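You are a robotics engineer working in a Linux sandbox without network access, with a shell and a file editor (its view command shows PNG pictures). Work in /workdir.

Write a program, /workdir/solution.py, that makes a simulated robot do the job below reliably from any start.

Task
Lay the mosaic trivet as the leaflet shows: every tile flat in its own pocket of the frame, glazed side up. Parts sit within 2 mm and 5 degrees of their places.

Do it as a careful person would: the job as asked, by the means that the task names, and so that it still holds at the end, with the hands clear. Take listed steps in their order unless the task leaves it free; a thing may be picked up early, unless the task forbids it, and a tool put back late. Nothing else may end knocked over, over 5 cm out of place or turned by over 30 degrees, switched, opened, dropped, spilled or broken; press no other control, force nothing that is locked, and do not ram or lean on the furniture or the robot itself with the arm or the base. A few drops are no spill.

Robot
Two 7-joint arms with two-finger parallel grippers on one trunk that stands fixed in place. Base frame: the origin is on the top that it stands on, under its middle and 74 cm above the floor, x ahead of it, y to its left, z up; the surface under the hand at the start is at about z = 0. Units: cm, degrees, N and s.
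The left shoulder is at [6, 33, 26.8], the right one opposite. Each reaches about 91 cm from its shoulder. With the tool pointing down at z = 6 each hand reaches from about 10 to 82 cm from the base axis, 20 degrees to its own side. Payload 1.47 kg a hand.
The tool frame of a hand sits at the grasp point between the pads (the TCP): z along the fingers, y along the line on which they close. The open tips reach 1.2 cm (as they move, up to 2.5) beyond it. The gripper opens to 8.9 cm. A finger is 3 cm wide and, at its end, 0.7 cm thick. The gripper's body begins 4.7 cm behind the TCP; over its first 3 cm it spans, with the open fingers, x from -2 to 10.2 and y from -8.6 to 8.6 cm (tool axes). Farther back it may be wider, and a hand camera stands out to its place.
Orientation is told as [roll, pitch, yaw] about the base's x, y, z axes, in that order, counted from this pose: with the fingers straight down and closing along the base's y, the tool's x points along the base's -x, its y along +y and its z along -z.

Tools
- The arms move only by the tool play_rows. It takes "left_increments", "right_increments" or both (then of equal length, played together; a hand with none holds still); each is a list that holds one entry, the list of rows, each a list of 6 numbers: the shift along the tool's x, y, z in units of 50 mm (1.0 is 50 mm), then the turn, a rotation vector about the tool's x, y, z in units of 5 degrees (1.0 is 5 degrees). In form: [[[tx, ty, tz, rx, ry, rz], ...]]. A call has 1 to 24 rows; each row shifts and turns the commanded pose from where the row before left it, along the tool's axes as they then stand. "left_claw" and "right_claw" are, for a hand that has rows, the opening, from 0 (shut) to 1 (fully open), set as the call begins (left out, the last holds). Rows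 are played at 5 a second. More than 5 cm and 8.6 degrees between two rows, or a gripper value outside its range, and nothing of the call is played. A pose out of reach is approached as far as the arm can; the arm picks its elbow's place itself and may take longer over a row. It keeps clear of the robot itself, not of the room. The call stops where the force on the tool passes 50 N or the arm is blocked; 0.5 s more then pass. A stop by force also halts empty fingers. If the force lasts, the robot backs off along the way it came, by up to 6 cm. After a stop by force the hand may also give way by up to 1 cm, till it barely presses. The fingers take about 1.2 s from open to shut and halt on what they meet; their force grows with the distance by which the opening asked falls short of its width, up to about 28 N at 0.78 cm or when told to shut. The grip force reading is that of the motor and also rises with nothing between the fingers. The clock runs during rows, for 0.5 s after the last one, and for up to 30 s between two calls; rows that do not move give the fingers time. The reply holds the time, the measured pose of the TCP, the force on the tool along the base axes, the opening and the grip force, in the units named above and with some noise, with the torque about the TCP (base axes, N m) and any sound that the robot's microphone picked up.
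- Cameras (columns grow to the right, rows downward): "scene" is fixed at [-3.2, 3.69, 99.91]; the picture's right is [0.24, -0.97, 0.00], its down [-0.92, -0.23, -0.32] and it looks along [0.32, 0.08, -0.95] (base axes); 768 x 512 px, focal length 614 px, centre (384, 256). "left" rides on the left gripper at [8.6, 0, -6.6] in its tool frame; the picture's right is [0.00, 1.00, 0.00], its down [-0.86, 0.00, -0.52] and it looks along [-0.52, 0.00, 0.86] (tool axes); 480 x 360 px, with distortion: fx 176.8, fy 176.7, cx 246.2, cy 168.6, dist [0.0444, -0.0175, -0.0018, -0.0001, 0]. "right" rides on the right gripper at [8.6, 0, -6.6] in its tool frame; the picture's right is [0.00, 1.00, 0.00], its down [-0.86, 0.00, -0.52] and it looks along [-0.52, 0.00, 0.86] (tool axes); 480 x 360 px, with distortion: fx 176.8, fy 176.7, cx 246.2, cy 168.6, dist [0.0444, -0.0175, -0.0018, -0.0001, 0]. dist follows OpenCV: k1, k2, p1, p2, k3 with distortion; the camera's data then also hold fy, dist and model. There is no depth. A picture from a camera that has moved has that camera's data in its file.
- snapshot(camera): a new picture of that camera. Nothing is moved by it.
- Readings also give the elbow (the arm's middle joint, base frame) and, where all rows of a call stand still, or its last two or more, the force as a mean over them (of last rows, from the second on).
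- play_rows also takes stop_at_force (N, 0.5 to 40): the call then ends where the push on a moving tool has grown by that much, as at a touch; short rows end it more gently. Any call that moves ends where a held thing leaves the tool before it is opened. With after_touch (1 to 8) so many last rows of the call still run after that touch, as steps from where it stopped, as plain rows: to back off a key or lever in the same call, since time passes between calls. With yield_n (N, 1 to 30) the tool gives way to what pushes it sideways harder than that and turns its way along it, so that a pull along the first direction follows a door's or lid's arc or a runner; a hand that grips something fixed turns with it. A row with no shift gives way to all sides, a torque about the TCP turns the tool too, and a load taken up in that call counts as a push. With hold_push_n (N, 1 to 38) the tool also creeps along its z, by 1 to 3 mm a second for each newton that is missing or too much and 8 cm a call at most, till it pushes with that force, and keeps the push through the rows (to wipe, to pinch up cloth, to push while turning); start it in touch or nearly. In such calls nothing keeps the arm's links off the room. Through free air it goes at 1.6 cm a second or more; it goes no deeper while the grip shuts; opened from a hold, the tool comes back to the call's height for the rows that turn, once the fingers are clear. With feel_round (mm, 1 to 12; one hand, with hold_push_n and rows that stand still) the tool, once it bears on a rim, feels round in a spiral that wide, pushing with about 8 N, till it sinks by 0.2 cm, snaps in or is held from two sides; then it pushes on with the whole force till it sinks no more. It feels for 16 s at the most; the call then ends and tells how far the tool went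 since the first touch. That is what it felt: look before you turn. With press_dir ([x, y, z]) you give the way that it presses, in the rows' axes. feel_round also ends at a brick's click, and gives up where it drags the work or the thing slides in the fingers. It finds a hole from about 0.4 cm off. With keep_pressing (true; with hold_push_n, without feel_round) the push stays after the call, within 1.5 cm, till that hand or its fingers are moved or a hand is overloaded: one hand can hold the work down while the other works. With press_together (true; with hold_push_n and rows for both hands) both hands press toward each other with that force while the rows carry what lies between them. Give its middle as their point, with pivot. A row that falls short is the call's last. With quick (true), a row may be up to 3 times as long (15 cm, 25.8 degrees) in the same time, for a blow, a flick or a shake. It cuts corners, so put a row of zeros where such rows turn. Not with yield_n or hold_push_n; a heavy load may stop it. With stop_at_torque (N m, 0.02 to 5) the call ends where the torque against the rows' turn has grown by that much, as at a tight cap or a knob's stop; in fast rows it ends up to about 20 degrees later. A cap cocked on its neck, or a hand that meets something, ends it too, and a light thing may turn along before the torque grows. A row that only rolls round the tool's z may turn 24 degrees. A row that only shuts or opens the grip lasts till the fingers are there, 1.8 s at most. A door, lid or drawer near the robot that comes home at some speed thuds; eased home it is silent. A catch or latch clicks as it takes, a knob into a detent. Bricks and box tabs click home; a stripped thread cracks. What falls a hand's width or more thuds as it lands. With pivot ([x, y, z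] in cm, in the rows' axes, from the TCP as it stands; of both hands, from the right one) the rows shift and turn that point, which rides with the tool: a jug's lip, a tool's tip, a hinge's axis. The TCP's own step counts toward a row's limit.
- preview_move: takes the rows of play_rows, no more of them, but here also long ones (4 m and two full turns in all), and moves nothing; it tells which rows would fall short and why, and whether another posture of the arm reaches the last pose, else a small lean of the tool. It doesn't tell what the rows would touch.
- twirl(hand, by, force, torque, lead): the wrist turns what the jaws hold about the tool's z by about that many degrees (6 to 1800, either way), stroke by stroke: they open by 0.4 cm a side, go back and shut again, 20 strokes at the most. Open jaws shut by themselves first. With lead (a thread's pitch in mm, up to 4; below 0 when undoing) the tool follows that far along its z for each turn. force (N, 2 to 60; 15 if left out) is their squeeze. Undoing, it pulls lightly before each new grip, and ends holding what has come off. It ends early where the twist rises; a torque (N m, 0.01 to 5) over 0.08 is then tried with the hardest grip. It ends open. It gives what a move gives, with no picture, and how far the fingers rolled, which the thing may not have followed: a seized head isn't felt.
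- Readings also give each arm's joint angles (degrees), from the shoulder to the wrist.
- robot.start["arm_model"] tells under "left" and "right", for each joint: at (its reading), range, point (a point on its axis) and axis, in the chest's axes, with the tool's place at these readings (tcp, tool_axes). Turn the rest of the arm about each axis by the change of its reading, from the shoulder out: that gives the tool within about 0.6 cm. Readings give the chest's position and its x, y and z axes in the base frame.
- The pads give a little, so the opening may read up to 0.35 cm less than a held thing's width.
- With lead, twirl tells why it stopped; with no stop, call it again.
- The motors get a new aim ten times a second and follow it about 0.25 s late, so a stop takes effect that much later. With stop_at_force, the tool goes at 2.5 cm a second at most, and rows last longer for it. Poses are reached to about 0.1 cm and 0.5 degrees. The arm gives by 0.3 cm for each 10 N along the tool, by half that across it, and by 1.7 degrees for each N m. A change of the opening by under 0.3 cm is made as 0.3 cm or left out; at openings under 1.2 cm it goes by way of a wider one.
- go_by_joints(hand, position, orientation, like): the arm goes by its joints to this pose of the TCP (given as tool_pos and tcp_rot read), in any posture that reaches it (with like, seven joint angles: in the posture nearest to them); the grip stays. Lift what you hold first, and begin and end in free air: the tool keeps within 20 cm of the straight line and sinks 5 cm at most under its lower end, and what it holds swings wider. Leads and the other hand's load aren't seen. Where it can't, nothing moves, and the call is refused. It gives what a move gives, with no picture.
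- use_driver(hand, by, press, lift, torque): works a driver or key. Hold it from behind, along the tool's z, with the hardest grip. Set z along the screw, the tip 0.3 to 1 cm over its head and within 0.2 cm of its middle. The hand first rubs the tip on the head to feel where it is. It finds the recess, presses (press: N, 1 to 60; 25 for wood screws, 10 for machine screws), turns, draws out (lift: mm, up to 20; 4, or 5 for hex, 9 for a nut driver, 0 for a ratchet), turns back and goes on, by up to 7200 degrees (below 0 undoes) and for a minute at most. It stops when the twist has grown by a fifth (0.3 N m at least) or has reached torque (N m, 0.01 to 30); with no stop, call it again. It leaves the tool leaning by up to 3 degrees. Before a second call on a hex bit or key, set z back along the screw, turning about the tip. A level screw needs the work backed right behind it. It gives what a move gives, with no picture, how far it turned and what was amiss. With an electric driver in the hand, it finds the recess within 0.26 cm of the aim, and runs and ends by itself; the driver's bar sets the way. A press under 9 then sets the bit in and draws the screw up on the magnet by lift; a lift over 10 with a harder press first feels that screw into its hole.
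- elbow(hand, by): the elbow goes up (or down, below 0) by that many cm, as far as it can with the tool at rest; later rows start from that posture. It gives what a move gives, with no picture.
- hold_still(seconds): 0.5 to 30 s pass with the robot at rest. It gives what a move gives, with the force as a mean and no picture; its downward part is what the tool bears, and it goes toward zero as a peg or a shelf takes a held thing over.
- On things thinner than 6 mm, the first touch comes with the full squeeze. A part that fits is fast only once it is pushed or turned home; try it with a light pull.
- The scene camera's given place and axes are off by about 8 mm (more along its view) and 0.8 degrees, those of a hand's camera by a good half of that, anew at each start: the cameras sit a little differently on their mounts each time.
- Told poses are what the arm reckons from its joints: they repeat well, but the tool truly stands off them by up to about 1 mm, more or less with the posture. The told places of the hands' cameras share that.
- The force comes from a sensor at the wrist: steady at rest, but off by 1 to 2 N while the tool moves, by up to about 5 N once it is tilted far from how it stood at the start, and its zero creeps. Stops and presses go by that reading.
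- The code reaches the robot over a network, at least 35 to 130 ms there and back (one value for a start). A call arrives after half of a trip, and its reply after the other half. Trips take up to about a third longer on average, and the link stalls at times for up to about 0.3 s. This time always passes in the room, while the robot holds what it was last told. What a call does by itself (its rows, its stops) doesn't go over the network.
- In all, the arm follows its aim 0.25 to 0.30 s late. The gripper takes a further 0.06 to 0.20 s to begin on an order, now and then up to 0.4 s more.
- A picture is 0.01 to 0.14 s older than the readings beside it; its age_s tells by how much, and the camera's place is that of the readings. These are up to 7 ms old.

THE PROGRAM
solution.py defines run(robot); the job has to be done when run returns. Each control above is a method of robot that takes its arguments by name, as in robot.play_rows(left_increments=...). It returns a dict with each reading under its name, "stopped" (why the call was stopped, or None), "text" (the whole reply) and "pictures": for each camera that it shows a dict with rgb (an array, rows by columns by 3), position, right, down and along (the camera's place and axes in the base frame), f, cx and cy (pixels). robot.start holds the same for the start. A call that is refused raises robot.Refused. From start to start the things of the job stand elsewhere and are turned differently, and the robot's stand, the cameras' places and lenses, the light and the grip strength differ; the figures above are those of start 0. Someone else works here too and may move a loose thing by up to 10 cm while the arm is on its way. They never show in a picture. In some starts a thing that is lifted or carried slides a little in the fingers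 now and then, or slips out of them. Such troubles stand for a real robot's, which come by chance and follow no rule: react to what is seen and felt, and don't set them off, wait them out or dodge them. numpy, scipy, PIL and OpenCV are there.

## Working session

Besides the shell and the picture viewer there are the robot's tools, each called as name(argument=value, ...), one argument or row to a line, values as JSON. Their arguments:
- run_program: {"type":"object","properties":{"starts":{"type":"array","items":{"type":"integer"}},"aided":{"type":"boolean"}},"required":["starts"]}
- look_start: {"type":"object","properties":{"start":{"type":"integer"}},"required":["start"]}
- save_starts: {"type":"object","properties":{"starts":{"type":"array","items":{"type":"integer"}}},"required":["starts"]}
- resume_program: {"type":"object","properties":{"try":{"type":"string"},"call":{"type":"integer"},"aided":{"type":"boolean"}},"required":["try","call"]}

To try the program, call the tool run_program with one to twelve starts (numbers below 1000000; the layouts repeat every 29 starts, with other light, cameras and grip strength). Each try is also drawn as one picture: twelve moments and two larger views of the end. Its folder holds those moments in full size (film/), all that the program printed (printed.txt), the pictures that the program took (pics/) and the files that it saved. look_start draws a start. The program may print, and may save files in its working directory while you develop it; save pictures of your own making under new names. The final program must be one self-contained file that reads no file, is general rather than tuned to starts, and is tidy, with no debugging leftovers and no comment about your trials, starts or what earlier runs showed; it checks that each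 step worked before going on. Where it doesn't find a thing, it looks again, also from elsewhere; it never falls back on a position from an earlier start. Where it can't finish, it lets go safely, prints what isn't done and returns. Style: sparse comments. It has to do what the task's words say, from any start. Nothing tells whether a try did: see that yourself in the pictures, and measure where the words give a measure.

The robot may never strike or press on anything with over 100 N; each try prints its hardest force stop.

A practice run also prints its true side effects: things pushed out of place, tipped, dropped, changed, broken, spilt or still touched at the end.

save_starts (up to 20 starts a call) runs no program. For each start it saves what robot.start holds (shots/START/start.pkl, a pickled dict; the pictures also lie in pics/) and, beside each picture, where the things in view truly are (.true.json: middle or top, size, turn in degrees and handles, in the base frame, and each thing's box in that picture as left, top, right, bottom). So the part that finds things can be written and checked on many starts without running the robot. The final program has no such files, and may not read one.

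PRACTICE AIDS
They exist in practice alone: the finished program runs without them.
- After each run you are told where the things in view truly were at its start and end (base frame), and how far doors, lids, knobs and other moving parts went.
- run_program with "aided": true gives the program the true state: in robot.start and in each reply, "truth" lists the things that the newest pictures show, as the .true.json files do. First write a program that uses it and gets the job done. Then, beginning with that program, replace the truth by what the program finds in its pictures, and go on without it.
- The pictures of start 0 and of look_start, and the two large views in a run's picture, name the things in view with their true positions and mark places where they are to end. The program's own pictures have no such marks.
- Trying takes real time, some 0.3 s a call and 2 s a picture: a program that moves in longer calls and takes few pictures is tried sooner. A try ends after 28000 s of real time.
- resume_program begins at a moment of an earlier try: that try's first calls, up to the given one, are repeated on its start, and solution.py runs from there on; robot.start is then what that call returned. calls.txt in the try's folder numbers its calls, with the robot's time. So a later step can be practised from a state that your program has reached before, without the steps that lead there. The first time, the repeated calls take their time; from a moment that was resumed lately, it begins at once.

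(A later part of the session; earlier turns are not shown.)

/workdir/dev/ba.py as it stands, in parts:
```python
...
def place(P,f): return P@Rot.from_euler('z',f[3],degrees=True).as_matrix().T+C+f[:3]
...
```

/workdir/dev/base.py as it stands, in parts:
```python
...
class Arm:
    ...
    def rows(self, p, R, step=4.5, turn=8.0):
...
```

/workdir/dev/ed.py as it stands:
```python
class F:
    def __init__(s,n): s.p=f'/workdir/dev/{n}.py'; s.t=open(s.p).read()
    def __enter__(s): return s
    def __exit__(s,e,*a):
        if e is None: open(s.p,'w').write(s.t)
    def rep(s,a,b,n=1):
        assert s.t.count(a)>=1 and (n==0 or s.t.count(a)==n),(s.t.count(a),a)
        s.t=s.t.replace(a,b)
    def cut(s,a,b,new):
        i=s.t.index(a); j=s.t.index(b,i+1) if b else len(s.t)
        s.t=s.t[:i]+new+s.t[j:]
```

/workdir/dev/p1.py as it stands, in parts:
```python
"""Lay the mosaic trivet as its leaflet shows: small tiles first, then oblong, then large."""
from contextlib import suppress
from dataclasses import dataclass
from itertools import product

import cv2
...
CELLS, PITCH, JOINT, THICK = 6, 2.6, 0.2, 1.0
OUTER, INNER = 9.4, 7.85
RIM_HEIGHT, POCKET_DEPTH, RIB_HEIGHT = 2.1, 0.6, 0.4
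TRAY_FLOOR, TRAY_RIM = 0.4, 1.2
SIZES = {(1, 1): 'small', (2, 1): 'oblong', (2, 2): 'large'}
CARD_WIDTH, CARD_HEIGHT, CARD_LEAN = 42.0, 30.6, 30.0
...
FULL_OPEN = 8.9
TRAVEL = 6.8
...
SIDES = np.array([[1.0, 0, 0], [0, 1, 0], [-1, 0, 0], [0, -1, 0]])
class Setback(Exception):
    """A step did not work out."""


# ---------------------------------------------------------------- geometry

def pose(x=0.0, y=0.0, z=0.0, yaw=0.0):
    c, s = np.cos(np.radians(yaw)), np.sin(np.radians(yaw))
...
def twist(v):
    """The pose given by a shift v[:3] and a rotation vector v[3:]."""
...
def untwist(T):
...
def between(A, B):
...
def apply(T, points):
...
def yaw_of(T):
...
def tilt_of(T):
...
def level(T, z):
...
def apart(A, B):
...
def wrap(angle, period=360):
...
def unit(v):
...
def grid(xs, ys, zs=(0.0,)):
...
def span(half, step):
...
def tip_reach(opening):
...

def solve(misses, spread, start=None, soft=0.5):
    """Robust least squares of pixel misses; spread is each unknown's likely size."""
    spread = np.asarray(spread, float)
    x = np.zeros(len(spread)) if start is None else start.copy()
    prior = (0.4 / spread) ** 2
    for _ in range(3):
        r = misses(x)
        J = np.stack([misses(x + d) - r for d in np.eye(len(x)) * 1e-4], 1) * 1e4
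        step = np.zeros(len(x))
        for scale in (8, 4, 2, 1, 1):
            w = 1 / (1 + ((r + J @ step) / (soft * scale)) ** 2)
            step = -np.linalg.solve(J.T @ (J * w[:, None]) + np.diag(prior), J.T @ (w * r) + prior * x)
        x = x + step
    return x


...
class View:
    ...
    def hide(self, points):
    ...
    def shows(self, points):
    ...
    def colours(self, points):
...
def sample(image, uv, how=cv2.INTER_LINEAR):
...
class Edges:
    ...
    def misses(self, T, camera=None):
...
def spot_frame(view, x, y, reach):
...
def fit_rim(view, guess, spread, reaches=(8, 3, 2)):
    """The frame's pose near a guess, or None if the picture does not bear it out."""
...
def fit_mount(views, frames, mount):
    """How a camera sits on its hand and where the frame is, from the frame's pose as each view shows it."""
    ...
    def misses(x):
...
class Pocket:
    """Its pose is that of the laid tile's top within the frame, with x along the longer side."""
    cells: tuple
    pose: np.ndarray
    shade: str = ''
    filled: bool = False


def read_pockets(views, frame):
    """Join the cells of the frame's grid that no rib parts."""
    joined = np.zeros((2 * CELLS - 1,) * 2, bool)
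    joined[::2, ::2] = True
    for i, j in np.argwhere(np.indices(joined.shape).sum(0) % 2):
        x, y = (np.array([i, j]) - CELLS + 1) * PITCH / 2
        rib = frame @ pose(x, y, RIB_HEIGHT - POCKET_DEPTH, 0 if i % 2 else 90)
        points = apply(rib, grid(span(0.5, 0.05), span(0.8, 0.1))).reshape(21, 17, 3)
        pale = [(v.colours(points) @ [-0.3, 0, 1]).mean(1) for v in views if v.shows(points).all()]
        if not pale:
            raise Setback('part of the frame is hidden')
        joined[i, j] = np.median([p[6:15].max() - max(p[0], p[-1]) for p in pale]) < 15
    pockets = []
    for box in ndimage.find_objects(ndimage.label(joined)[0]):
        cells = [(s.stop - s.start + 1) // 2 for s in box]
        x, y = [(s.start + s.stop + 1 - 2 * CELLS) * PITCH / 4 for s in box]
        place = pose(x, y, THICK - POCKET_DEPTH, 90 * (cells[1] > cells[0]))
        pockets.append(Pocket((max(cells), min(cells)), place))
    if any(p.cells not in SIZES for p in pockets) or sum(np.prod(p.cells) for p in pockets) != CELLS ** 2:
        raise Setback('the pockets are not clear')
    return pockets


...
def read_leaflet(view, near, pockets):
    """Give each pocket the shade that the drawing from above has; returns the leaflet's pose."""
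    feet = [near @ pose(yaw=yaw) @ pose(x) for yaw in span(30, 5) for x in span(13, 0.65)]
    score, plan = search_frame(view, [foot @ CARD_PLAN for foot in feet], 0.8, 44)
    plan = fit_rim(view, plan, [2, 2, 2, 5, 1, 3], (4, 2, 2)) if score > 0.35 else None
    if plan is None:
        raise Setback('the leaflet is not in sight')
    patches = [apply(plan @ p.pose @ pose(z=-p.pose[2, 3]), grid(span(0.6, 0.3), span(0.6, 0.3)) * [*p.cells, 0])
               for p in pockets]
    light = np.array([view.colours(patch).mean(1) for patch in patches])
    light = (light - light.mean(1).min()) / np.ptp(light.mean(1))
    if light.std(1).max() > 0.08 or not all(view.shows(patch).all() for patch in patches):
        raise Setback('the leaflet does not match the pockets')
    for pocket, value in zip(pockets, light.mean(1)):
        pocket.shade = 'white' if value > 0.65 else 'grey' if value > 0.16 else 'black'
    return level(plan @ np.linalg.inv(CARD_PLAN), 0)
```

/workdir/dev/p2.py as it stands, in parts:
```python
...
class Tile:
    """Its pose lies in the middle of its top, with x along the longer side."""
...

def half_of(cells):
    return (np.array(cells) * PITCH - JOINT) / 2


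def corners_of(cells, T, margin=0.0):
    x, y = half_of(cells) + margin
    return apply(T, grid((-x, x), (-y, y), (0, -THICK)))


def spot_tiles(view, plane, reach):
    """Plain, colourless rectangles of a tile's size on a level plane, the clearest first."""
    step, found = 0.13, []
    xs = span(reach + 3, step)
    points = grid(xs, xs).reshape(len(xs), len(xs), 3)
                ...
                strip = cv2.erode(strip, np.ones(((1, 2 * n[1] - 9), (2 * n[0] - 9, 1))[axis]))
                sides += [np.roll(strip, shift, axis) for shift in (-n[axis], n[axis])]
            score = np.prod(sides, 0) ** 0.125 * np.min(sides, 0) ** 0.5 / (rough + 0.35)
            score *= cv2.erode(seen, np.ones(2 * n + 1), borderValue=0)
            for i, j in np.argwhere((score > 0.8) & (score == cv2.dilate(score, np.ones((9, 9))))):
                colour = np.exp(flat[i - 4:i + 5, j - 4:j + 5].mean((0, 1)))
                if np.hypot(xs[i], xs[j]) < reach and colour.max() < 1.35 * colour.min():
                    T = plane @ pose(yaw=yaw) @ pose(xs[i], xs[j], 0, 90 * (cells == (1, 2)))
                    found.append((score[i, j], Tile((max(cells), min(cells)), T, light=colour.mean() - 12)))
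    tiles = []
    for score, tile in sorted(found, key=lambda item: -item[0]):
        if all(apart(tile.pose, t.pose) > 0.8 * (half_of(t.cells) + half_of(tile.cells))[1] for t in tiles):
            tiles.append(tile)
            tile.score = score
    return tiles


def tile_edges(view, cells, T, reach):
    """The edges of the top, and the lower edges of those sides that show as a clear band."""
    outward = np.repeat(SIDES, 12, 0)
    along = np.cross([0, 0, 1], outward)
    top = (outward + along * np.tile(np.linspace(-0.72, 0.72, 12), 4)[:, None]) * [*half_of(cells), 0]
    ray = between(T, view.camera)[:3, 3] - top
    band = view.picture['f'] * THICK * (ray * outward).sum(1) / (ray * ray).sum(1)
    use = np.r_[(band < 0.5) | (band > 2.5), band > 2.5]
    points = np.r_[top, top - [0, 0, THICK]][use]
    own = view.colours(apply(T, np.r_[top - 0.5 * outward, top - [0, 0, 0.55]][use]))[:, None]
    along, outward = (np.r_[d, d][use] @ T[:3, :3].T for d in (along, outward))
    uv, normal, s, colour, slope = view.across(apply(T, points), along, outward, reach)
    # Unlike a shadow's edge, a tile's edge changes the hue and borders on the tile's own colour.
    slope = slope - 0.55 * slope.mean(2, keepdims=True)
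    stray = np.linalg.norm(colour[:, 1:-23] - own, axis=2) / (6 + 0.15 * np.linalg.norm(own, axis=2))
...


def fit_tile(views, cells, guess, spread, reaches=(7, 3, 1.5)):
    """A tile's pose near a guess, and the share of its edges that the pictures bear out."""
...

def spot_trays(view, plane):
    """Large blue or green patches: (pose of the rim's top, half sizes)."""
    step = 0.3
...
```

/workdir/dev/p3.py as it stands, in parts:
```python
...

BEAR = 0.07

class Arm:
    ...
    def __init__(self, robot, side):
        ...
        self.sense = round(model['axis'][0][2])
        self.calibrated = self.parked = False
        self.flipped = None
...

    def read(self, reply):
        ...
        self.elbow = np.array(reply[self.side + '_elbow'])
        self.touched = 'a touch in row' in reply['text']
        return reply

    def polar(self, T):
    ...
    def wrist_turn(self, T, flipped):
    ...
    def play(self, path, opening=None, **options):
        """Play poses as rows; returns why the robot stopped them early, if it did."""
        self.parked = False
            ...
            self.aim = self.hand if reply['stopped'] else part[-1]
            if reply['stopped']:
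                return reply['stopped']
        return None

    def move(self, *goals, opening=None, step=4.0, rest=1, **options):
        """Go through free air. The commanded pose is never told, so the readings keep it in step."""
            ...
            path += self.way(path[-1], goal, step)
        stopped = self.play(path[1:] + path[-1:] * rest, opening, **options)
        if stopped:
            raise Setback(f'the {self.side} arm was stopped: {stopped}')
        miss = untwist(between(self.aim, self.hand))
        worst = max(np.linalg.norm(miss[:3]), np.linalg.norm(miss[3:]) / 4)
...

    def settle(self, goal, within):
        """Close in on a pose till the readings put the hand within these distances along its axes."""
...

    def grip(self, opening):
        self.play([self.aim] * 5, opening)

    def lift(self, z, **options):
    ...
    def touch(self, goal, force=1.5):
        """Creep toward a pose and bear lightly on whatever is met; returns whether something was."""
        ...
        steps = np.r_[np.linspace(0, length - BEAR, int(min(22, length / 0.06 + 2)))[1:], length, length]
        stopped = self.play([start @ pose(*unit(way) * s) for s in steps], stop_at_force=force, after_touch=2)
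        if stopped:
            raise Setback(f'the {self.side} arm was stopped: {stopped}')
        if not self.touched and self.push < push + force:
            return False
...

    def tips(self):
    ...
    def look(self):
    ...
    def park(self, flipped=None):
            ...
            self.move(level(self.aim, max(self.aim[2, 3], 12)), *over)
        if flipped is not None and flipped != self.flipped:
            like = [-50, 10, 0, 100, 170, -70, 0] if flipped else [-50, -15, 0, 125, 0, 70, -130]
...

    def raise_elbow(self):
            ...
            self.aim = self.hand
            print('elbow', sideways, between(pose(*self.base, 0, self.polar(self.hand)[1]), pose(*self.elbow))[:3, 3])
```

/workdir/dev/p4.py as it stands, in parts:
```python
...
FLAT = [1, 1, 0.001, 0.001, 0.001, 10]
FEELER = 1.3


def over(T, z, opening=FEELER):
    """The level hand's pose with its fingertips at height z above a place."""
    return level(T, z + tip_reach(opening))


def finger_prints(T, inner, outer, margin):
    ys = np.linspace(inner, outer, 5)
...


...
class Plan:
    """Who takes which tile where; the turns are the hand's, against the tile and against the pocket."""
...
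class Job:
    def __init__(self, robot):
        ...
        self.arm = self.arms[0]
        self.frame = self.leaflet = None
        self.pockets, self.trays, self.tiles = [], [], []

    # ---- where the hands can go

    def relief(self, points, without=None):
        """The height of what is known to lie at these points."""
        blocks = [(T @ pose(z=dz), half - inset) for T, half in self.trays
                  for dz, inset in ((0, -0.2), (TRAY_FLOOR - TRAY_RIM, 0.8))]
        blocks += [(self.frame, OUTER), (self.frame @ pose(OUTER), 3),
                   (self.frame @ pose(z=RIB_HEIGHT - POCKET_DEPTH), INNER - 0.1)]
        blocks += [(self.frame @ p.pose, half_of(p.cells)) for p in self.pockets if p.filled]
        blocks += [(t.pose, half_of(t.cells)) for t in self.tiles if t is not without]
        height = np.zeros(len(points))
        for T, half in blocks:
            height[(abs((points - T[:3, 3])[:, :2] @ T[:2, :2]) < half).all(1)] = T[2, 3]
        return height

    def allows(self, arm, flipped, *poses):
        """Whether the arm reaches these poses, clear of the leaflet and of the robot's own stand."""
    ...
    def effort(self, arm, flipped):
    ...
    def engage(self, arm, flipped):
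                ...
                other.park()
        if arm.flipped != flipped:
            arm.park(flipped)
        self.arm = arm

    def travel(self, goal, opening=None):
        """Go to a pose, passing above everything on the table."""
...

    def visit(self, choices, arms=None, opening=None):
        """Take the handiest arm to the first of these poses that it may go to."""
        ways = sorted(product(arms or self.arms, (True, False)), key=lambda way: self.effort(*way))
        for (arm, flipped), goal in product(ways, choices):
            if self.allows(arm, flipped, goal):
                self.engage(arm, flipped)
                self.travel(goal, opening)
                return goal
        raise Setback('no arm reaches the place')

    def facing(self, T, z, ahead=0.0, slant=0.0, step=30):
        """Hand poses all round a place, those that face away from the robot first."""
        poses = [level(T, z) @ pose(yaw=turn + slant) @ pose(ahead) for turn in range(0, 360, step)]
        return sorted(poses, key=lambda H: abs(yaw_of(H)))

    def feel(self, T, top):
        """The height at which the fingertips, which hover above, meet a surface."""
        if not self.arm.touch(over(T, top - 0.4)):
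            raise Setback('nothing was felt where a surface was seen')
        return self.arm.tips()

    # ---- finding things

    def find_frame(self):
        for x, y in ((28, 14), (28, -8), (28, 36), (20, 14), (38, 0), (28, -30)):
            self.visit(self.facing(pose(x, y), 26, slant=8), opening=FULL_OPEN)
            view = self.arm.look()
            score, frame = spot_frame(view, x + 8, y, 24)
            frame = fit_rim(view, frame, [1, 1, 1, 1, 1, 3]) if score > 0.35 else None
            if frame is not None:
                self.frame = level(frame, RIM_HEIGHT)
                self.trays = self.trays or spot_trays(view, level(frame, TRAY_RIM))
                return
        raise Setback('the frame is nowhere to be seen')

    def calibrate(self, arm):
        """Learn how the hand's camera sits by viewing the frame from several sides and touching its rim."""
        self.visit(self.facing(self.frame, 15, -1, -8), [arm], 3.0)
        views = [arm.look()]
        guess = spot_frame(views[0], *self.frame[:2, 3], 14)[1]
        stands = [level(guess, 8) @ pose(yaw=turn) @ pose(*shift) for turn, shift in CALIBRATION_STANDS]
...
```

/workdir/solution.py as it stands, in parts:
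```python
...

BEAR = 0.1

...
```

```bash
cd /workdir && cp -r dev dev_v1 && cat > /tmp/e.py <<'E'
import sys; sys.path.insert(0,'/workdir/dev')
from ed import F
with F('p1') as f:
    f.rep("from contextlib import suppress\nfrom dataclasses import dataclass\nfrom itertools import product\n",
          "from collections import Counter\nfrom contextlib import suppress\nfrom dataclasses import dataclass\nfrom itertools import cycle, product\n")
    f.rep("def read_pockets(views, frame):", "def read_pockets(view, frame):")
    f.cut("        pale = [(v.colours", "    pockets = []\n", '''        if not view.shows(points).all():
            raise Setback('part of the frame is hidden')
        pale = (view.colours(points) @ [-0.3, 0, 1]).mean(1)
        joined[i, j] = pale[6:15].max() - max(pale[0], pale[-1]) < 15
''')
    f.rep('''def solve(misses''', '''def half_of(cells):
    return (np.array(cells) * PITCH - JOINT) / 2


def inside(points, T, half):
    return (abs((points - T[:3, 3])[..., :2] @ T[:2, :2]) < half).all(-1)


def face_of(cells, T):
    return apply(T, grid(span(0.6, 0.3), span(0.6, 0.3)) * [*cells, 0])


def solve(misses''')
    f.cut("    patches = [apply(plan", "    light = np.array([view", "    patches = [face_of(p.cells, plan @ level(p.pose, 0)) for p in pockets]\n")
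with F('p2') as f:
    f.cut("    shade: str = ''\n", "def corners_of", '''    tone: float = 0.0

    @property
    def shade(self):
        return 'white' if self.tone > 1.14 else 'grey' if self.tone > 0.5 else 'black'


def border_of(cells, count, share):
    """Points along the middle share of each edge of a tile's top, and their outward directions."""
    outward = np.repeat(SIDES, count, 0)
    along = np.cross([0, 0, 1], outward) * np.tile(np.linspace(-share, share, count), 4)[:, None]
    return (outward + along) * [*half_of(cells), 0], outward


def tone_of(view, cells, T):
    """A tile's brightness against the ground round it, which shares its shadows."""
    border, outward = border_of(cells, 5, 1)
    ground = apply(T, border + outward - [0, 0, THICK])
    return np.median(view.colours(face_of(cells, T)).mean(1)) / (np.percentile(view.colours(ground).max(1), 65) + 1)


''')
    f.rep("Tile((max(cells), min(cells)), T, light=colour.mean() - 12)", "Tile((max(cells), min(cells)), T)")
    f.rep("            tiles.append(tile)\n", "            tile.tone = tone_of(view, tile.cells, tile.pose)\n            tiles.append(tile)\n")
    f.cut("    outward = np.repeat(SIDES, 12, 0)", "    ray = between", "    top, outward = border_of(cells, 12, 0.72)\n    along = np.cross([0, 0, 1], outward)\n")
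    f.rep("def spot_trays(", '''def spot_stray(views, cells, near, reach, relief):
    """The likeliest pose of a tile that rests on the known things at any slant, and its score."""
    random, count = np.random.default_rng(0), 400000
    xs = span(reach + 4, 0.1)
    ground = relief(grid(xs, xs) + [*near, 0]).reshape(len(xs), -1).T.astype(np.float32)
    border, outward = border_of(cells, 3, 0.65)
    sole = grid(span(0.9, 0.45), span(0.9, 0.45), (-1,)) * [*half_of(cells), THICK]

    def placed(guesses):
        turns = Rotation.from_rotvec(guesses[:, 3:] * [1, 1, 0], degrees=True)
        turns = (turns * Rotation.from_rotvec(guesses[:, 3:] * [0, 0, 1], degrees=True)).inv().as_matrix()
        feet = sole @ turns
        below = sample(ground, (feet[..., :2] + guesses[:, None, :2] - xs[0]) * 10)
        return turns, guesses[:, :3] + [*near, 0] + np.outer((below - feet[..., 2]).max(1), [0, 0, 1])

    def rate(guesses, margin):
        turns, middles = placed(guesses)
        points = np.r_[border - margin * outward, border + margin * outward, border[::3] / 3] @ turns + middles[:, None]
        tones = np.array([np.sqrt(view.colours(points) + 4) for view in views])
        own = np.delete(tones, slice(12, 24), 2)
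        mean = own.mean(2, keepdims=True)
        contrast = np.linalg.norm(tones[:, :, 12:24] - tones[:, :, :12], axis=3)
        rough = np.linalg.norm(own - mean, axis=3)
        tint = np.maximum(np.ptp(mean, axis=3) / mean.max(3) - 0.1, 0)
        return ((contrast / (contrast + 1)).mean((0, 2)) - (rough / (rough + 2)).mean((0, 2)) - 4 * tint.mean((0, 2))
                - 0.5 * guesses[:, 2] ** 2)

    guesses = random.uniform(-1, 1, (count, 6)) * [reach, reach, 0, 1, 1, 90]
    guesses[:, 3:5] *= random.choice([0, 15, 30, 60], (count, 1))
    scores = np.concatenate([rate(part, 0.45) for part in np.split(guesses, 200)])
    for keep, margin in ((400, 0.35), (150, 0.25), (50, 0.2), (20, 0.15), (10, 0.15), (5, 0.15)):
        broods = guesses[np.argsort(-scores)[:keep], None] + margin * (
            random.normal(size=(keep, 150, 6)) * np.linspace(0, 1, 150)[:, None] * [1, 1, 1, 25, 25, 25])
        rates = np.array([rate(brood, margin) for brood in broods])
        guesses, scores = broods[np.arange(keep), rates.argmax(1)], rates.max(1)
    (turn,), (middle,) = placed(guesses[[scores.argmax()]])
    T = pose(*middle)
    T[:3, :3] = turn.T
    return T, scores.max()


def spot_trays(''')
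with F('p3') as f:
    f.rep("BEAR = 0.07", "BEAR = 0.1")
    f.rep("self.calibrated = self.parked = False", "self.calibrated = self.parked = self.loaded = False\n        self.rise = 0.0")
    f.rep("        self.touched =", "        self.joints = reply[self.side + '_joint angles']\n        self.touched =")
    f.rep('"""Play poses as rows; returns why the robot stopped them early, if it did."""', '"""Play poses as rows."""')
    f.rep('''            if reply['stopped']:
                return reply['stopped']
        return None
''', '''            if self.loaded and self.opening < THICK / 2:
                self.loaded = False
                raise Setback('the tile slipped out of the fingers')
            if reply['stopped']:
                raise Setback(reply['stopped'])
''')
    f.rep('''        stopped = self.play(path[1:] + path[-1:] * rest, opening, **options)
        if stopped:
            raise Setback(f'the {self.side} arm was stopped: {stopped}')
''', '''        self.play(path[1:] + path[-1:] * rest, opening, **options)
''')
    f.rep('''        stopped = self.play([start @ pose(*unit(way) * s) for s in steps], stop_at_force=force, after_touch=2)
        if stopped:
            raise Setback(f'the {self.side} arm was stopped: {stopped}')
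''', '''        self.play([start @ pose(*unit(way) * s) for s in steps], stop_at_force=force, after_touch=2)
''')
    f.cut("    def settle(", "    def grip(", "")
    f.rep("        if flipped is not None and flipped != self.flipped:", "        if flipped is not None:")
    f.rep("            print('elbow', sideways, between(pose(*self.base, 0, self.polar(self.hand)[1]), pose(*self.elbow))[:3, 3])\n", "")
with F('p4') as f:
    f.rep("FEELER = 1.3\n", '''FEELER = 1.3
SHALLOW, DEEP = 0.36, 0.5
HAND_OUTLINE = np.r_[grid((-1.5, 1.5), (-3.6, 3.6), (-2.5,)), grid((-2, 2), (-8.6, 8.6), (4.7,)),
                     grid((-10.2,), (-2.5, 2.5), (4.7,)), grid((-4.5, 4.5), (-7, 7), (7.7,))]
CALIBRATION_STANDS = [(82, (-1, 0)), (-8, (-4, 5)), (-8, (3, -5)), (-50, (-1, 0)), (-100, (-1, 0))]
PATIENCE = 10
''')
    f.rep('''        self.frame = self.leaflet = None
        self.pockets, self.trays, self.tiles = [], [], []
''', '''        self.frame = self.leaflet = None
        self.pockets, self.trays, self.tiles, self.tried = [], [], [], []
        # The one tile that has left its known place and is not yet laid.
        self.stray = None
        self.headings = cycle((0, 45, -45, 20, -70))
        self.setbacks = 0

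    def open_pockets(self):
        return [p for p in self.pockets if not p.filled]
''')
    f.rep('''        blocks += [(self.frame @ p.pose, half_of(p.cells)) for p in self.pockets if p.filled]
''', '''        blocks += [(self.frame @ p.pose @ pose(z=0 if p.filled else -THICK), half_of(p.cells)) for p in self.pockets]
''')
    f.rep("height[(abs((points - T[:3, 3])[:, :2] @ T[:2, :2]) < half).all(1)] = T[2, 3]", "height[inside(points, T, half)] = T[2, 3]")
    f.rep("        if arm.flipped != flipped:\n", "        if arm.flipped != flipped or abs(arm.joints[2]) > 75:\n            print('posture', arm.side, flipped, arm.joints)\n")
    f.cut("    def visit(", None, '''    def visit(self, choices, arms=None, opening=None):
        """Take the handiest arm to the first of these poses that it may go to."""
        arms = arms or [arm for arm in self.arms if arm.calibrated] or self.arms
        ways = sorted(product(arms, (True, False)), key=lambda way: self.effort(*way))
        for (arm, flipped), goal in product(ways, choices):
            if self.allows(arm, flipped, goal):
                self.engage(arm, flipped)
                self.travel(goal, opening)
                return goal
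        raise Setback('no arm reaches the place')

    def feel(self, T, top, slack=0.4):
        """The height at which the fingertips, which hover above, meet a surface."""
        if not self.arm.touch(over(T, top - slack)):
            raise Setback('nothing was felt where a surface was seen')
        return self.arm.tips()

    # ---- finding things

    def find_frame(self):
        places = [(36, 14), (36, -8), (36, 36), (28, 14), (44, 0), (36, -30)]
        for x, y in places if self.frame is None else [self.frame[:2, 3]] + places:
            self.visit(facing(pose(x, y), 24, -6, 8), opening=FULL_OPEN)
            view = self.arm.look()
            score, frame = spot_frame(view, x, y, 24)
            frame = fit_rim(view, frame, [1, 1, 1, 1, 1, 3]) if score > 0.35 else None
            if frame is not None:
                self.frame = level(frame, RIM_HEIGHT)
                print('found frame', untwist(frame), round(score, 2))
                self.note_trays(view, self.frame, 0)
                return
        raise Setback('the frame is nowhere to be seen')

    def note_trays(self, view, place, trusted):
        for tray in spot_trays(view, level(place, TRAY_RIM)):
            others = [t for t in self.trays if apart(t[0], tray[0]) > 20]
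            if len(others) == len(self.trays) or apart(tray[0], place) < trusted:
                self.trays = others + [tray]

    def view_frame(self):
        self.visit(facing(self.frame, 14, 2, 8 + 20 * (self.setbacks % 3)), opening=FULL_OPEN)
        view = self.arm.look()
        return view, self.refit_frame(view)

    def refit_frame(self, view):
        frame = fit_rim(view, pose(z=self.arm.rise) @ self.frame, [1, 1, 0.03, 0.1, 0.1, 3])
        if frame is None:
            raise Setback('the frame has moved')
        print('  frame', untwist(frame))
        self.frame = level(frame, RIM_HEIGHT)
        return frame

    def calibrate(self, arm):
        """Learn how the hand's camera sits by viewing the frame from several sides and touching its rim."""
        self.visit(facing(self.frame, 15, -1, -8), [arm], 3.0)
        views = [arm.look()]
        guess = spot_frame(views[0], *self.frame[:2, 3], 14)[1]
        for turn, shift in CALIBRATION_STANDS:
            stand = level(guess, 8) @ pose(yaw=turn) @ pose(*shift)
            if self.allows(arm, arm.flipped, stand):
                self.visit([stand], [arm])
                views.append(arm.look())
        frames = [fit_rim(view, guess, [1, 1, 1, 1, 1, 3], (22, 10, 4, 2)) for view in views]
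        print('calib', len(views), [T is not None for T in frames])
        views, frames = ([item for item, T in zip(items, frames) if T is not None] for items in (views, frames))
        if len(views) < 4:
            raise Setback('the frame was not seen well enough')
        mount, self.frame = fit_mount(views, frames, arm.mount)
        spots = facing(self.frame, RIM_HEIGHT + 3.1, -(OUTER + INNER) / 2, yaw_of(self.frame), 90)
        arm.rise = self.feel(self.visit(spots, [arm], FEELER), RIM_HEIGHT, 0.3) - RIM_HEIGHT
        arm.lift(TRAVEL)
        arm.mount, arm.calibrated = pose(z=arm.rise) @ mount, True
        print('mount', untwist(arm.mount), untwist(self.frame), 'rise', arm.rise)
        LOG.append(('mount', arm.side, (arm.mount, self.frame)))

    def study_leaflet(self):
        self.pockets = read_pockets(*self.view_frame())
        near = pose(*self.frame[:2, 3]) @ pose(17)
        for x, y in ((-11, -12), (-13, -3), (-13, -22), (-18, 8), (-20, -12)):
            self.visit([H @ twist([0, 0, 0, 0, -25, 0]) for H in facing(near @ pose(x, y), 17)[:3]],
                       opening=FULL_OPEN)
            with suppress(Setback):
                self.leaflet = read_leaflet(self.arm.look(), near, self.pockets)
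                return
        raise Setback('the leaflet cannot be read')

    def survey(self, place, heading):
        self.visit(facing(place, 20, -3, heading), opening=FULL_OPEN)
        view = self.arm.look()
        self.note_trays(view, place, 11)
        tiles = spot_tiles(view, level(place, TRAY_FLOOR + THICK), 17)
        print('survey', place[:2, 3], heading, [(t.cells, round(t.tone, 2), round(t.score, 1)) for t in tiles])
        for tile in tiles:
            middle = tile.pose[:3, 3]
            if not any(inside(middle, *tray) for tray in self.trays):
                tile.pose[2, 3] = THICK
            behind = inside(middle, self.leaflet @ pose(20), (20, CARD_WIDTH / 2 + 2))
            if not behind and not inside(middle, self.frame, OUTER + 0.5):
                self.tiles = [t for t in self.tiles if apart(t.pose, tile.pose) > 2] + [tile]

    def take_stock(self):
        """Find a tile for each open pocket; if some are missing, look from other sides and farther out."""
        self.tiles = []
        for x, y in ((0, 0), (0, 0), (-13, 0), (13, 0), (0, 13), (0, -13)):
            heading = next(self.headings)
            for tray, _ in sorted(self.trays, key=lambda t: self.arm.polar(t[0])[0]) or [(self.frame, None)]:
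                self.survey(pose(x, y) @ tray, heading)
                missing = (Counter((p.cells, p.shade) for p in self.open_pockets())
                           - Counter((t.cells, t.shade) for t in self.tiles))
                if not missing:
                    return
        cells, shade = min(missing)
        places = [self.frame] + [tray for tray, _ in self.trays]
        self.stray = Tile(cells, places[self.setbacks % len(places)])
        raise Setback(f'a {SIZES[cells]} {shade} tile is missing')

    # ---- one tile

    def plan(self, cells):
        best = (np.inf, None)
        arms = [arm for arm in self.arms if arm.calibrated]
        for tile, take_turn in product(self.tiles, range(0, 360, 90)):
            along, across = np.roll(half_of(cells), take_turn // 90)
            take = over(tile.pose @ pose(yaw=take_turn), tile.pose[2, 3] - DEEP)
            room = tile.pose[2, 3] - self.relief(finger_prints(take, across + 0.1, across + 1.4, 0.2), tile).max()
            tries = sum(apart(T, take) < 1.5 and abs(wrap(yaw_of(T) - yaw_of(take), 180)) < 30 for T in self.tried)
            for pocket, lay_turn in product(self.open_pockets(), range(0, 360, 90)):
                if (not tile.cells == pocket.cells == cells or pocket.shade != tile.shade
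                        or cells[0] != cells[1] and (lay_turn - take_turn) % 180):
                    continue
                seat = self.frame @ pocket.pose @ pose(yaw=lay_turn)
                lay = over(seat, seat[2, 3] - DEEP)
                free = seat[2, 3] - self.relief(finger_prints(lay, across - 0.15, across + 1.1, 0.15)).max()
                depth = max(SHALLOW, min(DEEP, free + 0.1, room - 0.15))
                for arm, flipped, ahead in product(arms, (True, False), (9.5 - along, 4)):
                    cost = (self.effort(arm, flipped) + 10 * ((room < 0.4) + (room < 0.15) + tries) - 5 * depth
                            + 1.5 * (ahead == 4) + 0.2 * across + (abs(yaw_of(take)) + abs(yaw_of(lay))) / 180
                            + 3 * (abs(arm.polar(take)[1]) > 50))
                    if cost < best[0] and self.allows(arm, flipped, take, lay, self.frame_stand(lay),
                                                      tile_stand(take, ahead)):
                        best = (cost, Plan(arm, flipped, tile, pocket, take_turn, lay_turn, depth, ahead))
        return best[1]

    def frame_stand(self, lay):
        return pose(*self.frame[:2, 3], TRAVEL, yaw_of(lay) + 6) @ pose(1)

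    def take(self, plan):
        """Grip the tile by the upper part of its sides; returns its pose in the hand."""
        arm, tile, turn = plan.arm, plan.tile, pose(yaw=plan.take_turn)
        width = 2 * np.roll(half_of(tile.cells), plan.take_turn // 90)[1]
        self.tried.append(tile.pose @ turn)
        self.engage(arm, plan.flipped)
        self.travel(tile_stand(tile.pose @ turn, plan.ahead), FEELER)
        view = arm.look()
        near = [t for t in spot_tiles(view, pose(z=arm.rise) @ tile.pose, 1.2) if t.cells == tile.cells]
        skew = wrap(yaw_of(near[0].pose) - yaw_of(tile.pose), 180 if tile.cells == (2, 1) else 90) if near else 90
        if abs(skew) > 15:
            raise Setback('the tile is no longer where it was')
        T, share = fit_tile([view], tile.cells, pose(*near[0].pose[:3, 3], yaw_of(tile.pose) + skew), FLAT)
        print('  look', untwist(T)[[0, 1, 5]], round(share, 2), tile.shade, round(tile.tone, 2), round(near[0].tone, 2), round(near[0].score, 1))
        if share < 0.5:
            raise Setback('the tile is not clear to see')
        H = T @ turn
        self.tiles.remove(tile)
        self.stray = tile
        arm.move(level(H, TRAVEL - 0.5), over(H, T[2, 3] + 0.6), step=2.5)
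        top = self.feel(H, T[2, 3])
        if abs(top - T[2, 3]) > 0.2:
            raise Setback('the tile does not lie flat')
        arm.move(over(H, top + 0.25), rest=0)
        arm.grip(width + 0.7)
        arm.touch(over(H, top - plan.depth, width), 3)
        for _ in range(3):
            if top - arm.tips() < SHALLOW - 0.04:
                arm.play([arm.aim @ pose(z=-0.04)])
        self.close_on(width, 0.2)
        x, y, z = between(arm.hand, level(T, top))[:3, 3]
        print('  top', round(top, 2), 'held', np.r_[x, y, z + tip_reach(width)], arm.opening)
        arm.lift(TRAVEL)
        return pose(x, 0, z, -plan.take_turn)

    def close_on(self, width, within):
        self.arm.grip(0)
        if abs(self.arm.opening - width) > within:
            raise Setback('the fingers did not close on the tile')
        self.arm.loaded = True

    def check_hold(self, view, cells, held, tag):
        arm = self.arm
        T = arm.hand @ held
        e = tile_edges(view, cells, T, 8)
        m = e.misses(T)
        local = apply(held, e.points)
        out = []
        for sx, low in ((-1, True), (-1, False), (1, False)):
            k = (abs(local[:, 1]) < arm.opening / 2 - 0.2) & (np.sign(local[:, 0]) == sx) & ((e.points[:, 2] < -0.5) == low)
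            out.append('%d %.2f±%.2f' % (k.sum(), sx * np.median(m[k]), np.std(m[k])) if k.any() else '-')
        print('  hold', tag, arm.opening, out)

    def lay(self, plan, held):
        """Lower the tile till it sits or the fingers rest on its neighbours, and let it sink the rest."""
        arm, pocket = plan.arm, plan.pocket
        turn = pose(yaw=plan.lay_turn - plan.take_turn) @ np.linalg.inv(held)
        arm.move(self.frame_stand(self.frame @ pocket.pose @ turn), step=2.5, rest=2)
        view = arm.look()
        self.check_hold(view, pocket.cells, held, 'stand')
        view.hide(corners_of(pocket.cells, arm.hand @ held, 0.3))
        self.refit_frame(view)
        home = pose(z=arm.rise) @ self.frame @ pocket.pose @ turn
        home = home @ FAULT(self)
        arm.move(level(home, TRAVEL), home @ pose(z=1.3), step=2.5)
        for again in (True, True, True, False):
            arm.touch(home @ pose(z=-0.25))
            x, y, z = between(home, arm.hand)[:3, 3]
            print('  peck', np.r_[x, y, z], arm.push)
            if z < RIB_HEIGHT / 2 or z < DEEP and max(abs(x), abs(y)) < 0.05 or not again:
                break
            arm.move(home @ pose(z=z + 0.3))
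        if z > DEEP + 0.05:
            raise Setback('the tile does not go into its pocket')
        self.stray.pose = self.frame @ pocket.pose
        self.release(self.stray.pose[2, 3] + 0.8)
        self.bed(pocket, self.stray.pose)

    def release(self, height):
        arm = self.arm
        arm.loaded = False
        arm.grip(arm.opening + 0.5)
        arm.move(over(arm.aim, height), step=0.5)

    def bed(self, pocket, T):
        """Feel whether the tile at T lies flat in its pocket, and rub it in if it has caught on a rib."""
        arm, seat = self.arm, pose(z=self.arm.rise) @ self.frame @ pocket.pose
        top, yaw = seat[2, 3], yaw_of(arm.aim)
        start, middle = (pose(*P[:3, 3], yaw) for P in (T, seat))
        arm.grip(FEELER)
        for radius in (0.15, 0.3, 0):
            proud = self.feel(start, top, 0.3) - top
            print('  seated', round(proud, 2))
            if proud < 0.12:
                pocket.filled, self.stray, self.setbacks = True, None, 0
                arm.lift(TRAVEL)
                return
            if not radius or proud > RIB_HEIGHT + 0.2:
                break
            print('RUB', radius, round(proud, 2))
            start = level(middle, arm.aim[2, 3])
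            arm.play([start @ pose(yaw=a) @ pose(radius * min(a / 360, 1), yaw=-a) for a in range(0, 720, 45)] + [start])
            arm.move(start @ pose(z=0.4))
        raise Setback('the tile does not lie flat in its pocket')

    # ---- setting things right

    def put_down(self):
        """Lay the held tile on the emptiest spot of a tray, if possible where both arms reach."""
        arm = self.arm

        def merit(H):
            room = min([apart(H, t.pose) - np.hypot(*half_of(t.cells)) for t in self.tiles] + [5])
            shared = all(a.polar(H)[0] < 64 for a in self.arms)
            return room + shared - apart(H, arm.hand) / 100 - abs(yaw_of(H)) / 500

        spots = [H for tray, half in self.trays for x, y, _ in grid(*(span(h - 5, 1) for h in half))
                 for H in facing(tray @ pose(x, y), TRAY_FLOOR + 2.8, step=90)]
        spot = next((H for H in sorted(spots, key=merit, reverse=True) if self.allows(arm, arm.flipped, H)), arm.aim)
        self.travel(level(spot, max(TRAVEL, arm.aim[2, 3])))
        arm.touch(level(spot, TRAY_FLOOR + 4)) or arm.touch(level(spot, TRAY_FLOOR + 2.2))
        self.stray.pose = spot
        self.release(TRAVEL)

    def let_go(self):
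        arm = self.arm
        if not arm.loaded and arm.aim[2, 3] < TRAVEL - 1:
            arm.grip(min(arm.opening + 0.5, FULL_OPEN))
        arm.lift(TRAVEL if arm.loaded else TRAVEL + 2)
        if arm.loaded:
            self.put_down()

    def locate_stray(self):
        """Look from all sides at where the stray tile was last; returns whether it was found."""
        tile, views = self.stray, []
        stands = facing(tile.pose, 12, 3, next(self.headings) + 10, 90)
        self.visit(stands, opening=FULL_OPEN)
        arm = self.arm
        for stand in sorted(stands, key=lambda H: arm.wrist_turn(H, arm.flipped)):
            if self.allows(arm, arm.flipped, stand):
                self.visit([stand], [arm])
                views.append(arm.look())
        LOG.append(('stray', None, (tile.cells, tile.pose, self.frame, self.trays, [(t.cells, t.pose) for t in self.tiles], [(p.cells, p.pose, p.shade, p.filled) for p in self.pockets], len(views))))
        T, score = spot_stray(views, tile.cells, tile.pose[:2, 3], 7 if self.setbacks < 3 else 12, self.relief)
        tile.pose, share = fit_tile(views, tile.cells, T, [1, 1, 1, 10, 10, 10], (3, 2, 1.5))
        print('STRAY', tile.cells, len(views), untwist(tile.pose)[:3], round(tilt_of(tile.pose)), round(score, 2), round(share, 2))
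        return score > 0.3

    def fetch_stray(self):
        tile = self.stray
        found = self.locate_stray()
        self.tiles = [t for t in self.tiles if apart(t.pose, tile.pose) > 1 or not found]
        if not found or tilt_of(tile.pose) < 5 and tile.pose[2, 3] < TRAY_FLOOR + THICK + 0.15:
            self.stray = None
            return
        for pocket in self.open_pockets():
            seat = self.frame @ pocket.pose
            skew = wrap(yaw_of(seat) - yaw_of(tile.pose), 180 if tile.cells == (2, 1) else 90)
            if ((pocket.cells, pocket.shade) == (tile.cells, tile.shade) and apart(seat, tile.pose) < 0.5
                    and abs(skew) < 8 and self.setbacks % 2):
                self.view_frame()
                self.visit(facing(tile.pose, seat[2, 3] + 3.7, 0, yaw_of(seat), 90), [self.arm], FEELER)
                self.bed(pocket, tile.pose)
                return
        self.relocate(tile)

    def relocate(self, tile):
        """Pick a tile up however it lies, where the fingers get most hold of it, and take it to a tray."""
        self.stray, grasps = tile, []
        for turn, share in product(range(0, 360, 90), (0, -0.4, 0.4, -0.8, 0.8)):
            along, across = np.roll(half_of(tile.cells), turn // 90)
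            T = tile.pose @ pose(yaw=turn) @ pose(share * along)
            H = pose(*apply(T, (0, 0, -0.25)), yaw_of(T @ pose(yaw=90)) - 90)
            grip = min(1, (1 - abs(share)) * along)
            edge = apply(T, grid((-grip, grip), (-across, across)))[:, 2].reshape(2, 2).max(0).min()
            floor = self.relief(finger_prints(H, across, across + 1.3, 0.1), tile).max()
            tries = sum(apart(P, H) < 0.4 and abs(wrap(yaw_of(P) - yaw_of(H), 180)) < 30 for P in self.tried)
            cost = (max(floor - edge, -0.7) + 0.15 * abs(share) + 0.5 * abs(T[2, 1]) + 0.3 * tries
                    + abs(yaw_of(H)) / 2000)
            grasps.append((cost, H, 2 * across, max(floor - 0.2, edge - 1.2, H[2, 3] - 0.6)))
        grasps.sort(key=lambda grasp: grasp[0])
        peak = corners_of(tile.cells, tile.pose)[:, 2].max()
        ways = list(product([arm for arm in self.arms if arm.calibrated], (True, False)))
        for (cost, H, width, low), way in product(grasps, sorted(ways, key=lambda way: self.effort(*way))):
            if self.allows(*way, over(H, low)):
                print('relocate', round(cost, 2), untwist(H), width, low)
                self.tried.append(H)
                self.engage(*way)
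                self.travel(over(H, peak + 0.4), width + 0.9)
                self.arm.touch(over(H, low, width), 2)
                self.close_on(width, 0.5)
                self.tiles = [t for t in self.tiles if t is not tile]
                self.arm.lift(TRAVEL + 1)
                self.put_down()
                return
        raise Setback('no arm reaches a stray tile')

    # ---- the whole

    def inspect(self):
        """Check by eye that each pocket holds a tile, and that the shades are the leaflet's."""
        view, frame = self.view_frame()
        lights = {'black': [], 'grey': [], 'white': []}
        for pocket in self.pockets:
            colour = np.percentile(view.colours(face_of(pocket.cells, frame @ pocket.pose)), 70, axis=0)
            pocket.filled = colour.max() + 12 < 1.35 * (colour.min() + 12)
            lights[pocket.shade].append(round(colour.mean()))
        print('INSPECT', lights)
        if self.open_pockets():
            raise Setback('a pocket is empty')

    def work(self):
        """Go on with the job from whatever state it is in."""
        self.let_go()
        self.find_frame()
        for arm in self.arms:
            if not arm.calibrated and (self.setbacks < 4 or not self.pockets):
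                self.calibrate(arm)
            if self.leaflet is None:
                self.study_leaflet()
        if self.stray:
            self.fetch_stray()
            self.stray = None
        self.take_stock()
        while self.open_pockets():
            cells = min(p.cells for p in self.open_pockets())
            plan = self.plan(cells)
            if plan is None:
                self.relocate(next(t for t in self.tiles if t.cells == cells))
                raise Setback('a tile had to be brought within reach')
            print('PLAN', plan.arm.side, plan.flipped, plan.tile.cells, plan.tile.shade, plan.tile.pose[:2, 3], plan.pocket.pose[:2, 3], plan.take_turn, plan.lay_turn, plan.depth, plan.ahead)
            self.lay(plan, self.take(plan))
        self.inspect()


def run(robot):
    job, done = Job(robot), False
    while not done and job.setbacks < PATIENCE:
        try:
            job.work()
            done = True
        except (Setback, robot.Refused) as trouble:
            print(f'Setback: {trouble}')
            job.setbacks += 1
            if isinstance(trouble, Slip):
                job.stray.pose = job.arm.hand
    for step in [job.let_go] + [arm.park for arm in job.arms]:
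        with suppress(Setback, robot.Refused):
            step()
    left = ', '.join(f'{SIZES[p.cells]} {p.shade}' for p in job.open_pockets())
    print('The mosaic is laid.' if done else f'Not done; tiles still to lay: {left or "unknown"}.')
''')
    f.rep('''def finger_prints(''', '''def facing(T, z, ahead=0.0, heading=0.0, step=30):
    """Hand poses all round a place, those nearest to a heading first."""
    return [pose(*T[:2, 3], z, heading + turn) @ pose(ahead) for turn in sorted(range(-180, 180, step), key=abs)]


def tile_stand(H, ahead):
    return level(H, TRAVEL) @ pose(yaw=8) @ pose(ahead)


def finger_prints(''')
with F('p1') as f:
    f.rep('''    """A step did not work out."""
''','''    """A step did not work out."""


class Slip(Setback):
    """The held tile has left the fingers."""
''')
with F('p3') as f:
    f.rep("raise Setback('the tile slipped", "raise Slip('the tile slipped")
E
python /tmp/e.py && cat > dev/x2.py <<'E'

_rng = np.random.default_rng(1)
def FAULT(job):
    return np.eye(4)
E
cat > dev/mk.sh <<'E'
cd /workdir; cat dev/p1.py dev/p2.py dev/p3.py dev/p4.py dev/${1:-x2}.py dev/rec.py > solution.py; python -m py_compile solution.py; python -m pyflakes solution.py 2>/dev/null
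E
bash dev/mk.sh
```

```text
(no output)
```

run_program(
  starts=[1,2,3],
  aided=true,
)

```text
start 1: the program ran to its end; ended at 1426 s after 575 calls; force stops 0; side effects: none; picture: runs/017_start1/film.png
truly, at the start (base frame, cm): trivet frame middle [36.0, 15.0, 1.1], turned -90.0 degrees; large black tile middle [44.4, 48.0, 0.9], turned 17.0 degrees; large white tile middle [42.7, -3.3, 0.9], turned -86.0 degrees; large grey tile middle [27.3, 33.3, 0.9], turned -88.0 degrees; large black tile middle [26.6, -16.8, 0.9], turned -29.0 degrees; oblong white tile middle [42.7, 33.3, 0.9], turned -84.0 degrees; oblong black tile middle [35.0, -19.1, 0.9], turned -68.0 degrees; oblong white tile middle [33.3, 39.0, 0.9], turned 163.0 degrees; oblong black tile middle [35.8, -10.6, 0.9], turned -70.0 degrees; oblong white tile middle [25.6, 50.2, 0.9], turned 73.0 degrees; oblong grey tile middle [27.3, -3.3, 0.9], turned -7.0 degrees; small grey tile middle [44.0, 42.4, 0.9], turned -93.0 degrees; small grey tile middle [44.7, -17.5, 0.9], turned 91.0 degrees; small white tile middle [35.0, 48.7, 0.9], turned -5.0 degrees; small grey tile middle [35.0, -3.3, 0.9], turned -97.0 degrees; small black tile middle [35.0, 33.3, 0.9], turned -86.0 degrees
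truly, at the end (base frame, cm): trivet frame middle [29.0, 14.0, 1.1], turned -92.0 degrees; large black tile middle [22.2, 9.1, 2.0], turned -2.0 degrees; large white tile middle [29.9, 8.8, 2.0], turned 178.0 degrees; large grey tile middle [25.1, 16.8, 2.0], turned -92.0 degrees; large black tile middle [32.9, 19.1, 2.0], turned 178.0 degrees; oblong white tile middle [32.8, 15.1, 2.0], turned -3.0 degrees; oblong black tile middle [33.9, 11.2, 2.0], turned -92.0 degrees; oblong white tile middle [22.3, 13.0, 2.0], turned 178.0 degrees; oblong black tile middle [28.8, 14.1, 2.0], turned -92.0 degrees; oblong white tile middle [27.8, 20.5, 2.0], turned -2.0 degrees; oblong grey tile middle [21.2, 19.5, 2.0], turned 88.0 degrees; small grey tile middle [31.3, 12.6, 2.0], turned 178.0 degrees; small grey tile middle [33.8, 7.3, 2.0], turned 88.0 degrees; small white tile middle [21.1, 15.6, 2.0], turned -2.0 degrees; small grey tile middle [26.0, 7.6, 2.0], turned -91.0 degrees; small black tile middle [26.1, 10.2, 2.0], turned -92.0 degrees
[29] Setback: stopped in row 17 (left hand): the force on the tool changed by as much as was asked; the commanded pose now lies on the row's line, as far along as the tool got
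[70] Setback: the pockets are not clear
[88] Setback: the left arm fell short
[195] Setback: stopped in row 21 (left hand): the force on the tool changed by as much as was asked; the commanded pose now lies on the row's line, as far along as the tool got
[214] STRAY (1, 1) 3 [31.45  12.636  2.582] 6 0.57 0.65
[220] Setback: stopped in row 23 (left hand): the force on the tool changed by as much as was asked; the commanded pose now lies on the row's line, as far along as the tool got
[235] STRAY (1, 1) 3 [31.402 12.637  2.6  ] 4 0.57 0.72
[573] INSPECT {'black': [23, 29, 28, 30, 32, 31], 'grey': [115, 120, 119, 121, 124, 116], 'white': [187, 184, 198, 197, 197, 201]}
[575] The mosaic is laid.

start 2: the program ran to its end; ended at 136 s after 57 calls; force stops 0; side effects: none; picture: runs/017_start2/film.png
truly, at the start (base frame, cm): trivet frame middle [31.0, 20.0, 1.1], turned -90.0 degrees; large black tile middle [39.8, 55.8, 0.9], turned -93.0 degrees; large white tile middle [38.0, 2.4, 0.9], turned -83.0 degrees; large grey tile middle [22.3, 38.3, 0.9], turned -88.0 degrees; large black tile middle [23.4, -13.8, 0.9], turned 10.0 degrees; oblong white tile middle [37.7, 38.3, 0.9], turned -84.0 degrees; oblong black tile middle [38.8, -11.4, 0.9], turned 19.0 degrees; oblong white tile middle [28.8, 44.5, 0.9], turned -124.0 degrees; oblong black tile middle [28.3, -3.2, 0.9], turned 2.0 degrees; oblong white tile middle [22.3, 53.7, 0.9], turned -94.0 degrees; oblong grey tile middle [22.7, 1.6, 0.9], turned -4.0 degrees; small grey tile middle [35.0, 48.7, 0.9], turned 152.0 degrees; small grey tile middle [35.8, -16.3, 0.9], turned 59.0 degrees; small white tile middle [32.6, 56.5, 0.9], turned 94.0 degrees; small grey tile middle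 [30.3, 2.0, 0.9], turned -94.0 degrees; small black tile middle [30.0, 38.3, 0.9], turned -86.0 degrees
truly, at the end (base frame, cm): trivet frame middle [31.0, 20.0, 1.1], turned -90.0 degrees; large black tile middle [39.8, 55.8, 0.9], turned -93.0 degrees; large white tile middle [38.0, 2.4, 0.9], turned -83.0 degrees; large grey tile middle [22.3, 38.3, 0.9], turned -88.0 degrees; large black tile middle [23.4, -13.8, 0.9], turned 10.0 degrees; oblong white tile middle [37.7, 38.3, 0.9], turned -84.0 degrees; oblong black tile middle [38.8, -11.4, 0.9], turned 19.0 degrees; oblong white tile middle [28.8, 44.5, 0.9], turned -124.0 degrees; oblong black tile middle [28.3, -3.2, 0.9], turned 2.0 degrees; oblong white tile middle [22.3, 53.7, 0.9], turned -94.0 degrees; oblong grey tile middle [22.7, 1.6, 0.9], turned -4.0 degrees; small grey tile middle [35.0, 48.7, 0.9], turned 152.0 degrees; small grey tile middle [35.8, -16.3, 0.9], turned 59.0 degrees; small white tile middle [32.6, 56.5, 0.9], turned 94.0 degrees; small grey tile middle [30.3, 2.0, 0.9], turned -94.0 degrees; small black tile middle [30.0, 38.3, 0.9], turned -86.0 degrees
[46] Setback: the left arm fell short
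[47] Setback: the left arm fell short
[48] Setback: the left arm fell short
[49] Setback: the left arm fell short
[50] Setback: the left arm fell short
[51] Setback: the left arm fell short
[52] Setback: the left arm fell short
[53] Setback: the left arm fell short
[54] Setback: the left arm fell short
[55] Setback: the left arm fell short
[57] Not done; tiles still to lay: large black, oblong white, small white, oblong grey, large grey, small black, small grey, small black, small grey, oblong white, large white, oblong black, small white, s

start 3: the program ran to its end; ended at 114 s after 51 calls; force stops 0; side effects: none; picture: runs/017_start3/film.png
truly, at the start (base frame, cm): trivet frame middle [36.0, 20.0, 1.1], turned -90.0 degrees; large black tile middle [42.7, 53.7, 0.9], turned -4.0 degrees; large white tile middle [43.1, 0.6, 0.9], turned -92.0 degrees; large grey tile middle [27.3, 38.3, 0.9], turned -88.0 degrees; large black tile middle [28.5, -10.8, 0.9], turned -11.0 degrees; oblong white tile middle [42.7, 38.3, 0.9], turned -84.0 degrees; oblong black tile middle [44.5, -15.4, 0.9], turned 94.0 degrees; oblong white tile middle [32.4, 45.8, 0.9], turned 110.0 degrees; oblong black tile middle [40.4, -5.9, 0.9], turned -10.0 degrees; oblong white tile middle [27.3, 53.7, 0.9], turned -94.0 degrees; oblong grey tile middle [27.8, 2.4, 0.9], turned -13.0 degrees; small grey tile middle [40.5, 46.4, 0.9], turned -170.0 degrees; small grey tile middle [36.4, -12.1, 0.9], turned 9.0 degrees; small white tile middle [33.6, 56.6, 0.9], turned 98.0 degrees; small grey tile middle [35.5, 1.5, 0.9], turned -103.0 degrees; small black tile middle [35.0, 38.3, 0.9], turned -86.0 degrees
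truly, at the end (base frame, cm): trivet frame middle [36.0, 20.0, 1.1], turned -90.0 degrees; large black tile middle [42.7, 53.7, 0.9], turned -4.0 degrees; large white tile middle [43.1, 0.6, 0.9], turned -92.0 degrees; large grey tile middle [27.3, 38.3, 0.9], turned -88.0 degrees; large black tile middle [28.5, -10.8, 0.9], turned -11.0 degrees; oblong white tile middle [42.7, 38.3, 0.9], turned -84.0 degrees; oblong black tile middle [44.5, -15.4, 0.9], turned 94.0 degrees; oblong white tile middle [32.4, 45.8, 0.9], turned 110.0 degrees; oblong black tile middle [40.4, -5.9, 0.9], turned -10.0 degrees; oblong white tile middle [27.3, 53.7, 0.9], turned -94.0 degrees; oblong grey tile middle [27.8, 2.4, 0.9], turned -13.0 degrees; small grey tile middle [40.5, 46.4, 0.9], turned -170.0 degrees; small grey tile middle [36.4, -12.1, 0.9], turned 9.0 degrees; small white tile middle [33.6, 56.6, 0.9], turned 98.0 degrees; small grey tile middle [35.5, 1.5, 0.9], turned -103.0 degrees; small black tile middle [35.0, 38.3, 0.9], turned -86.0 degrees
[40] Setback: the left arm fell short
[41] Setback: the left arm fell short
[42] Setback: the left arm fell short
[43] Setback: the left arm fell short
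[44] Setback: the left arm fell short
[45] Setback: the left arm fell short
[46] Setback: the left arm fell short
[47] Setback: the left arm fell short
[48] Setback: the left arm fell short
[49] Setback: the left arm fell short
[51] Not done; tiles still to lay: large black, oblong white, small white, oblong grey, large grey, small black, small grey, small black, small grey, oblong white, large white, oblong black, small white, s
```

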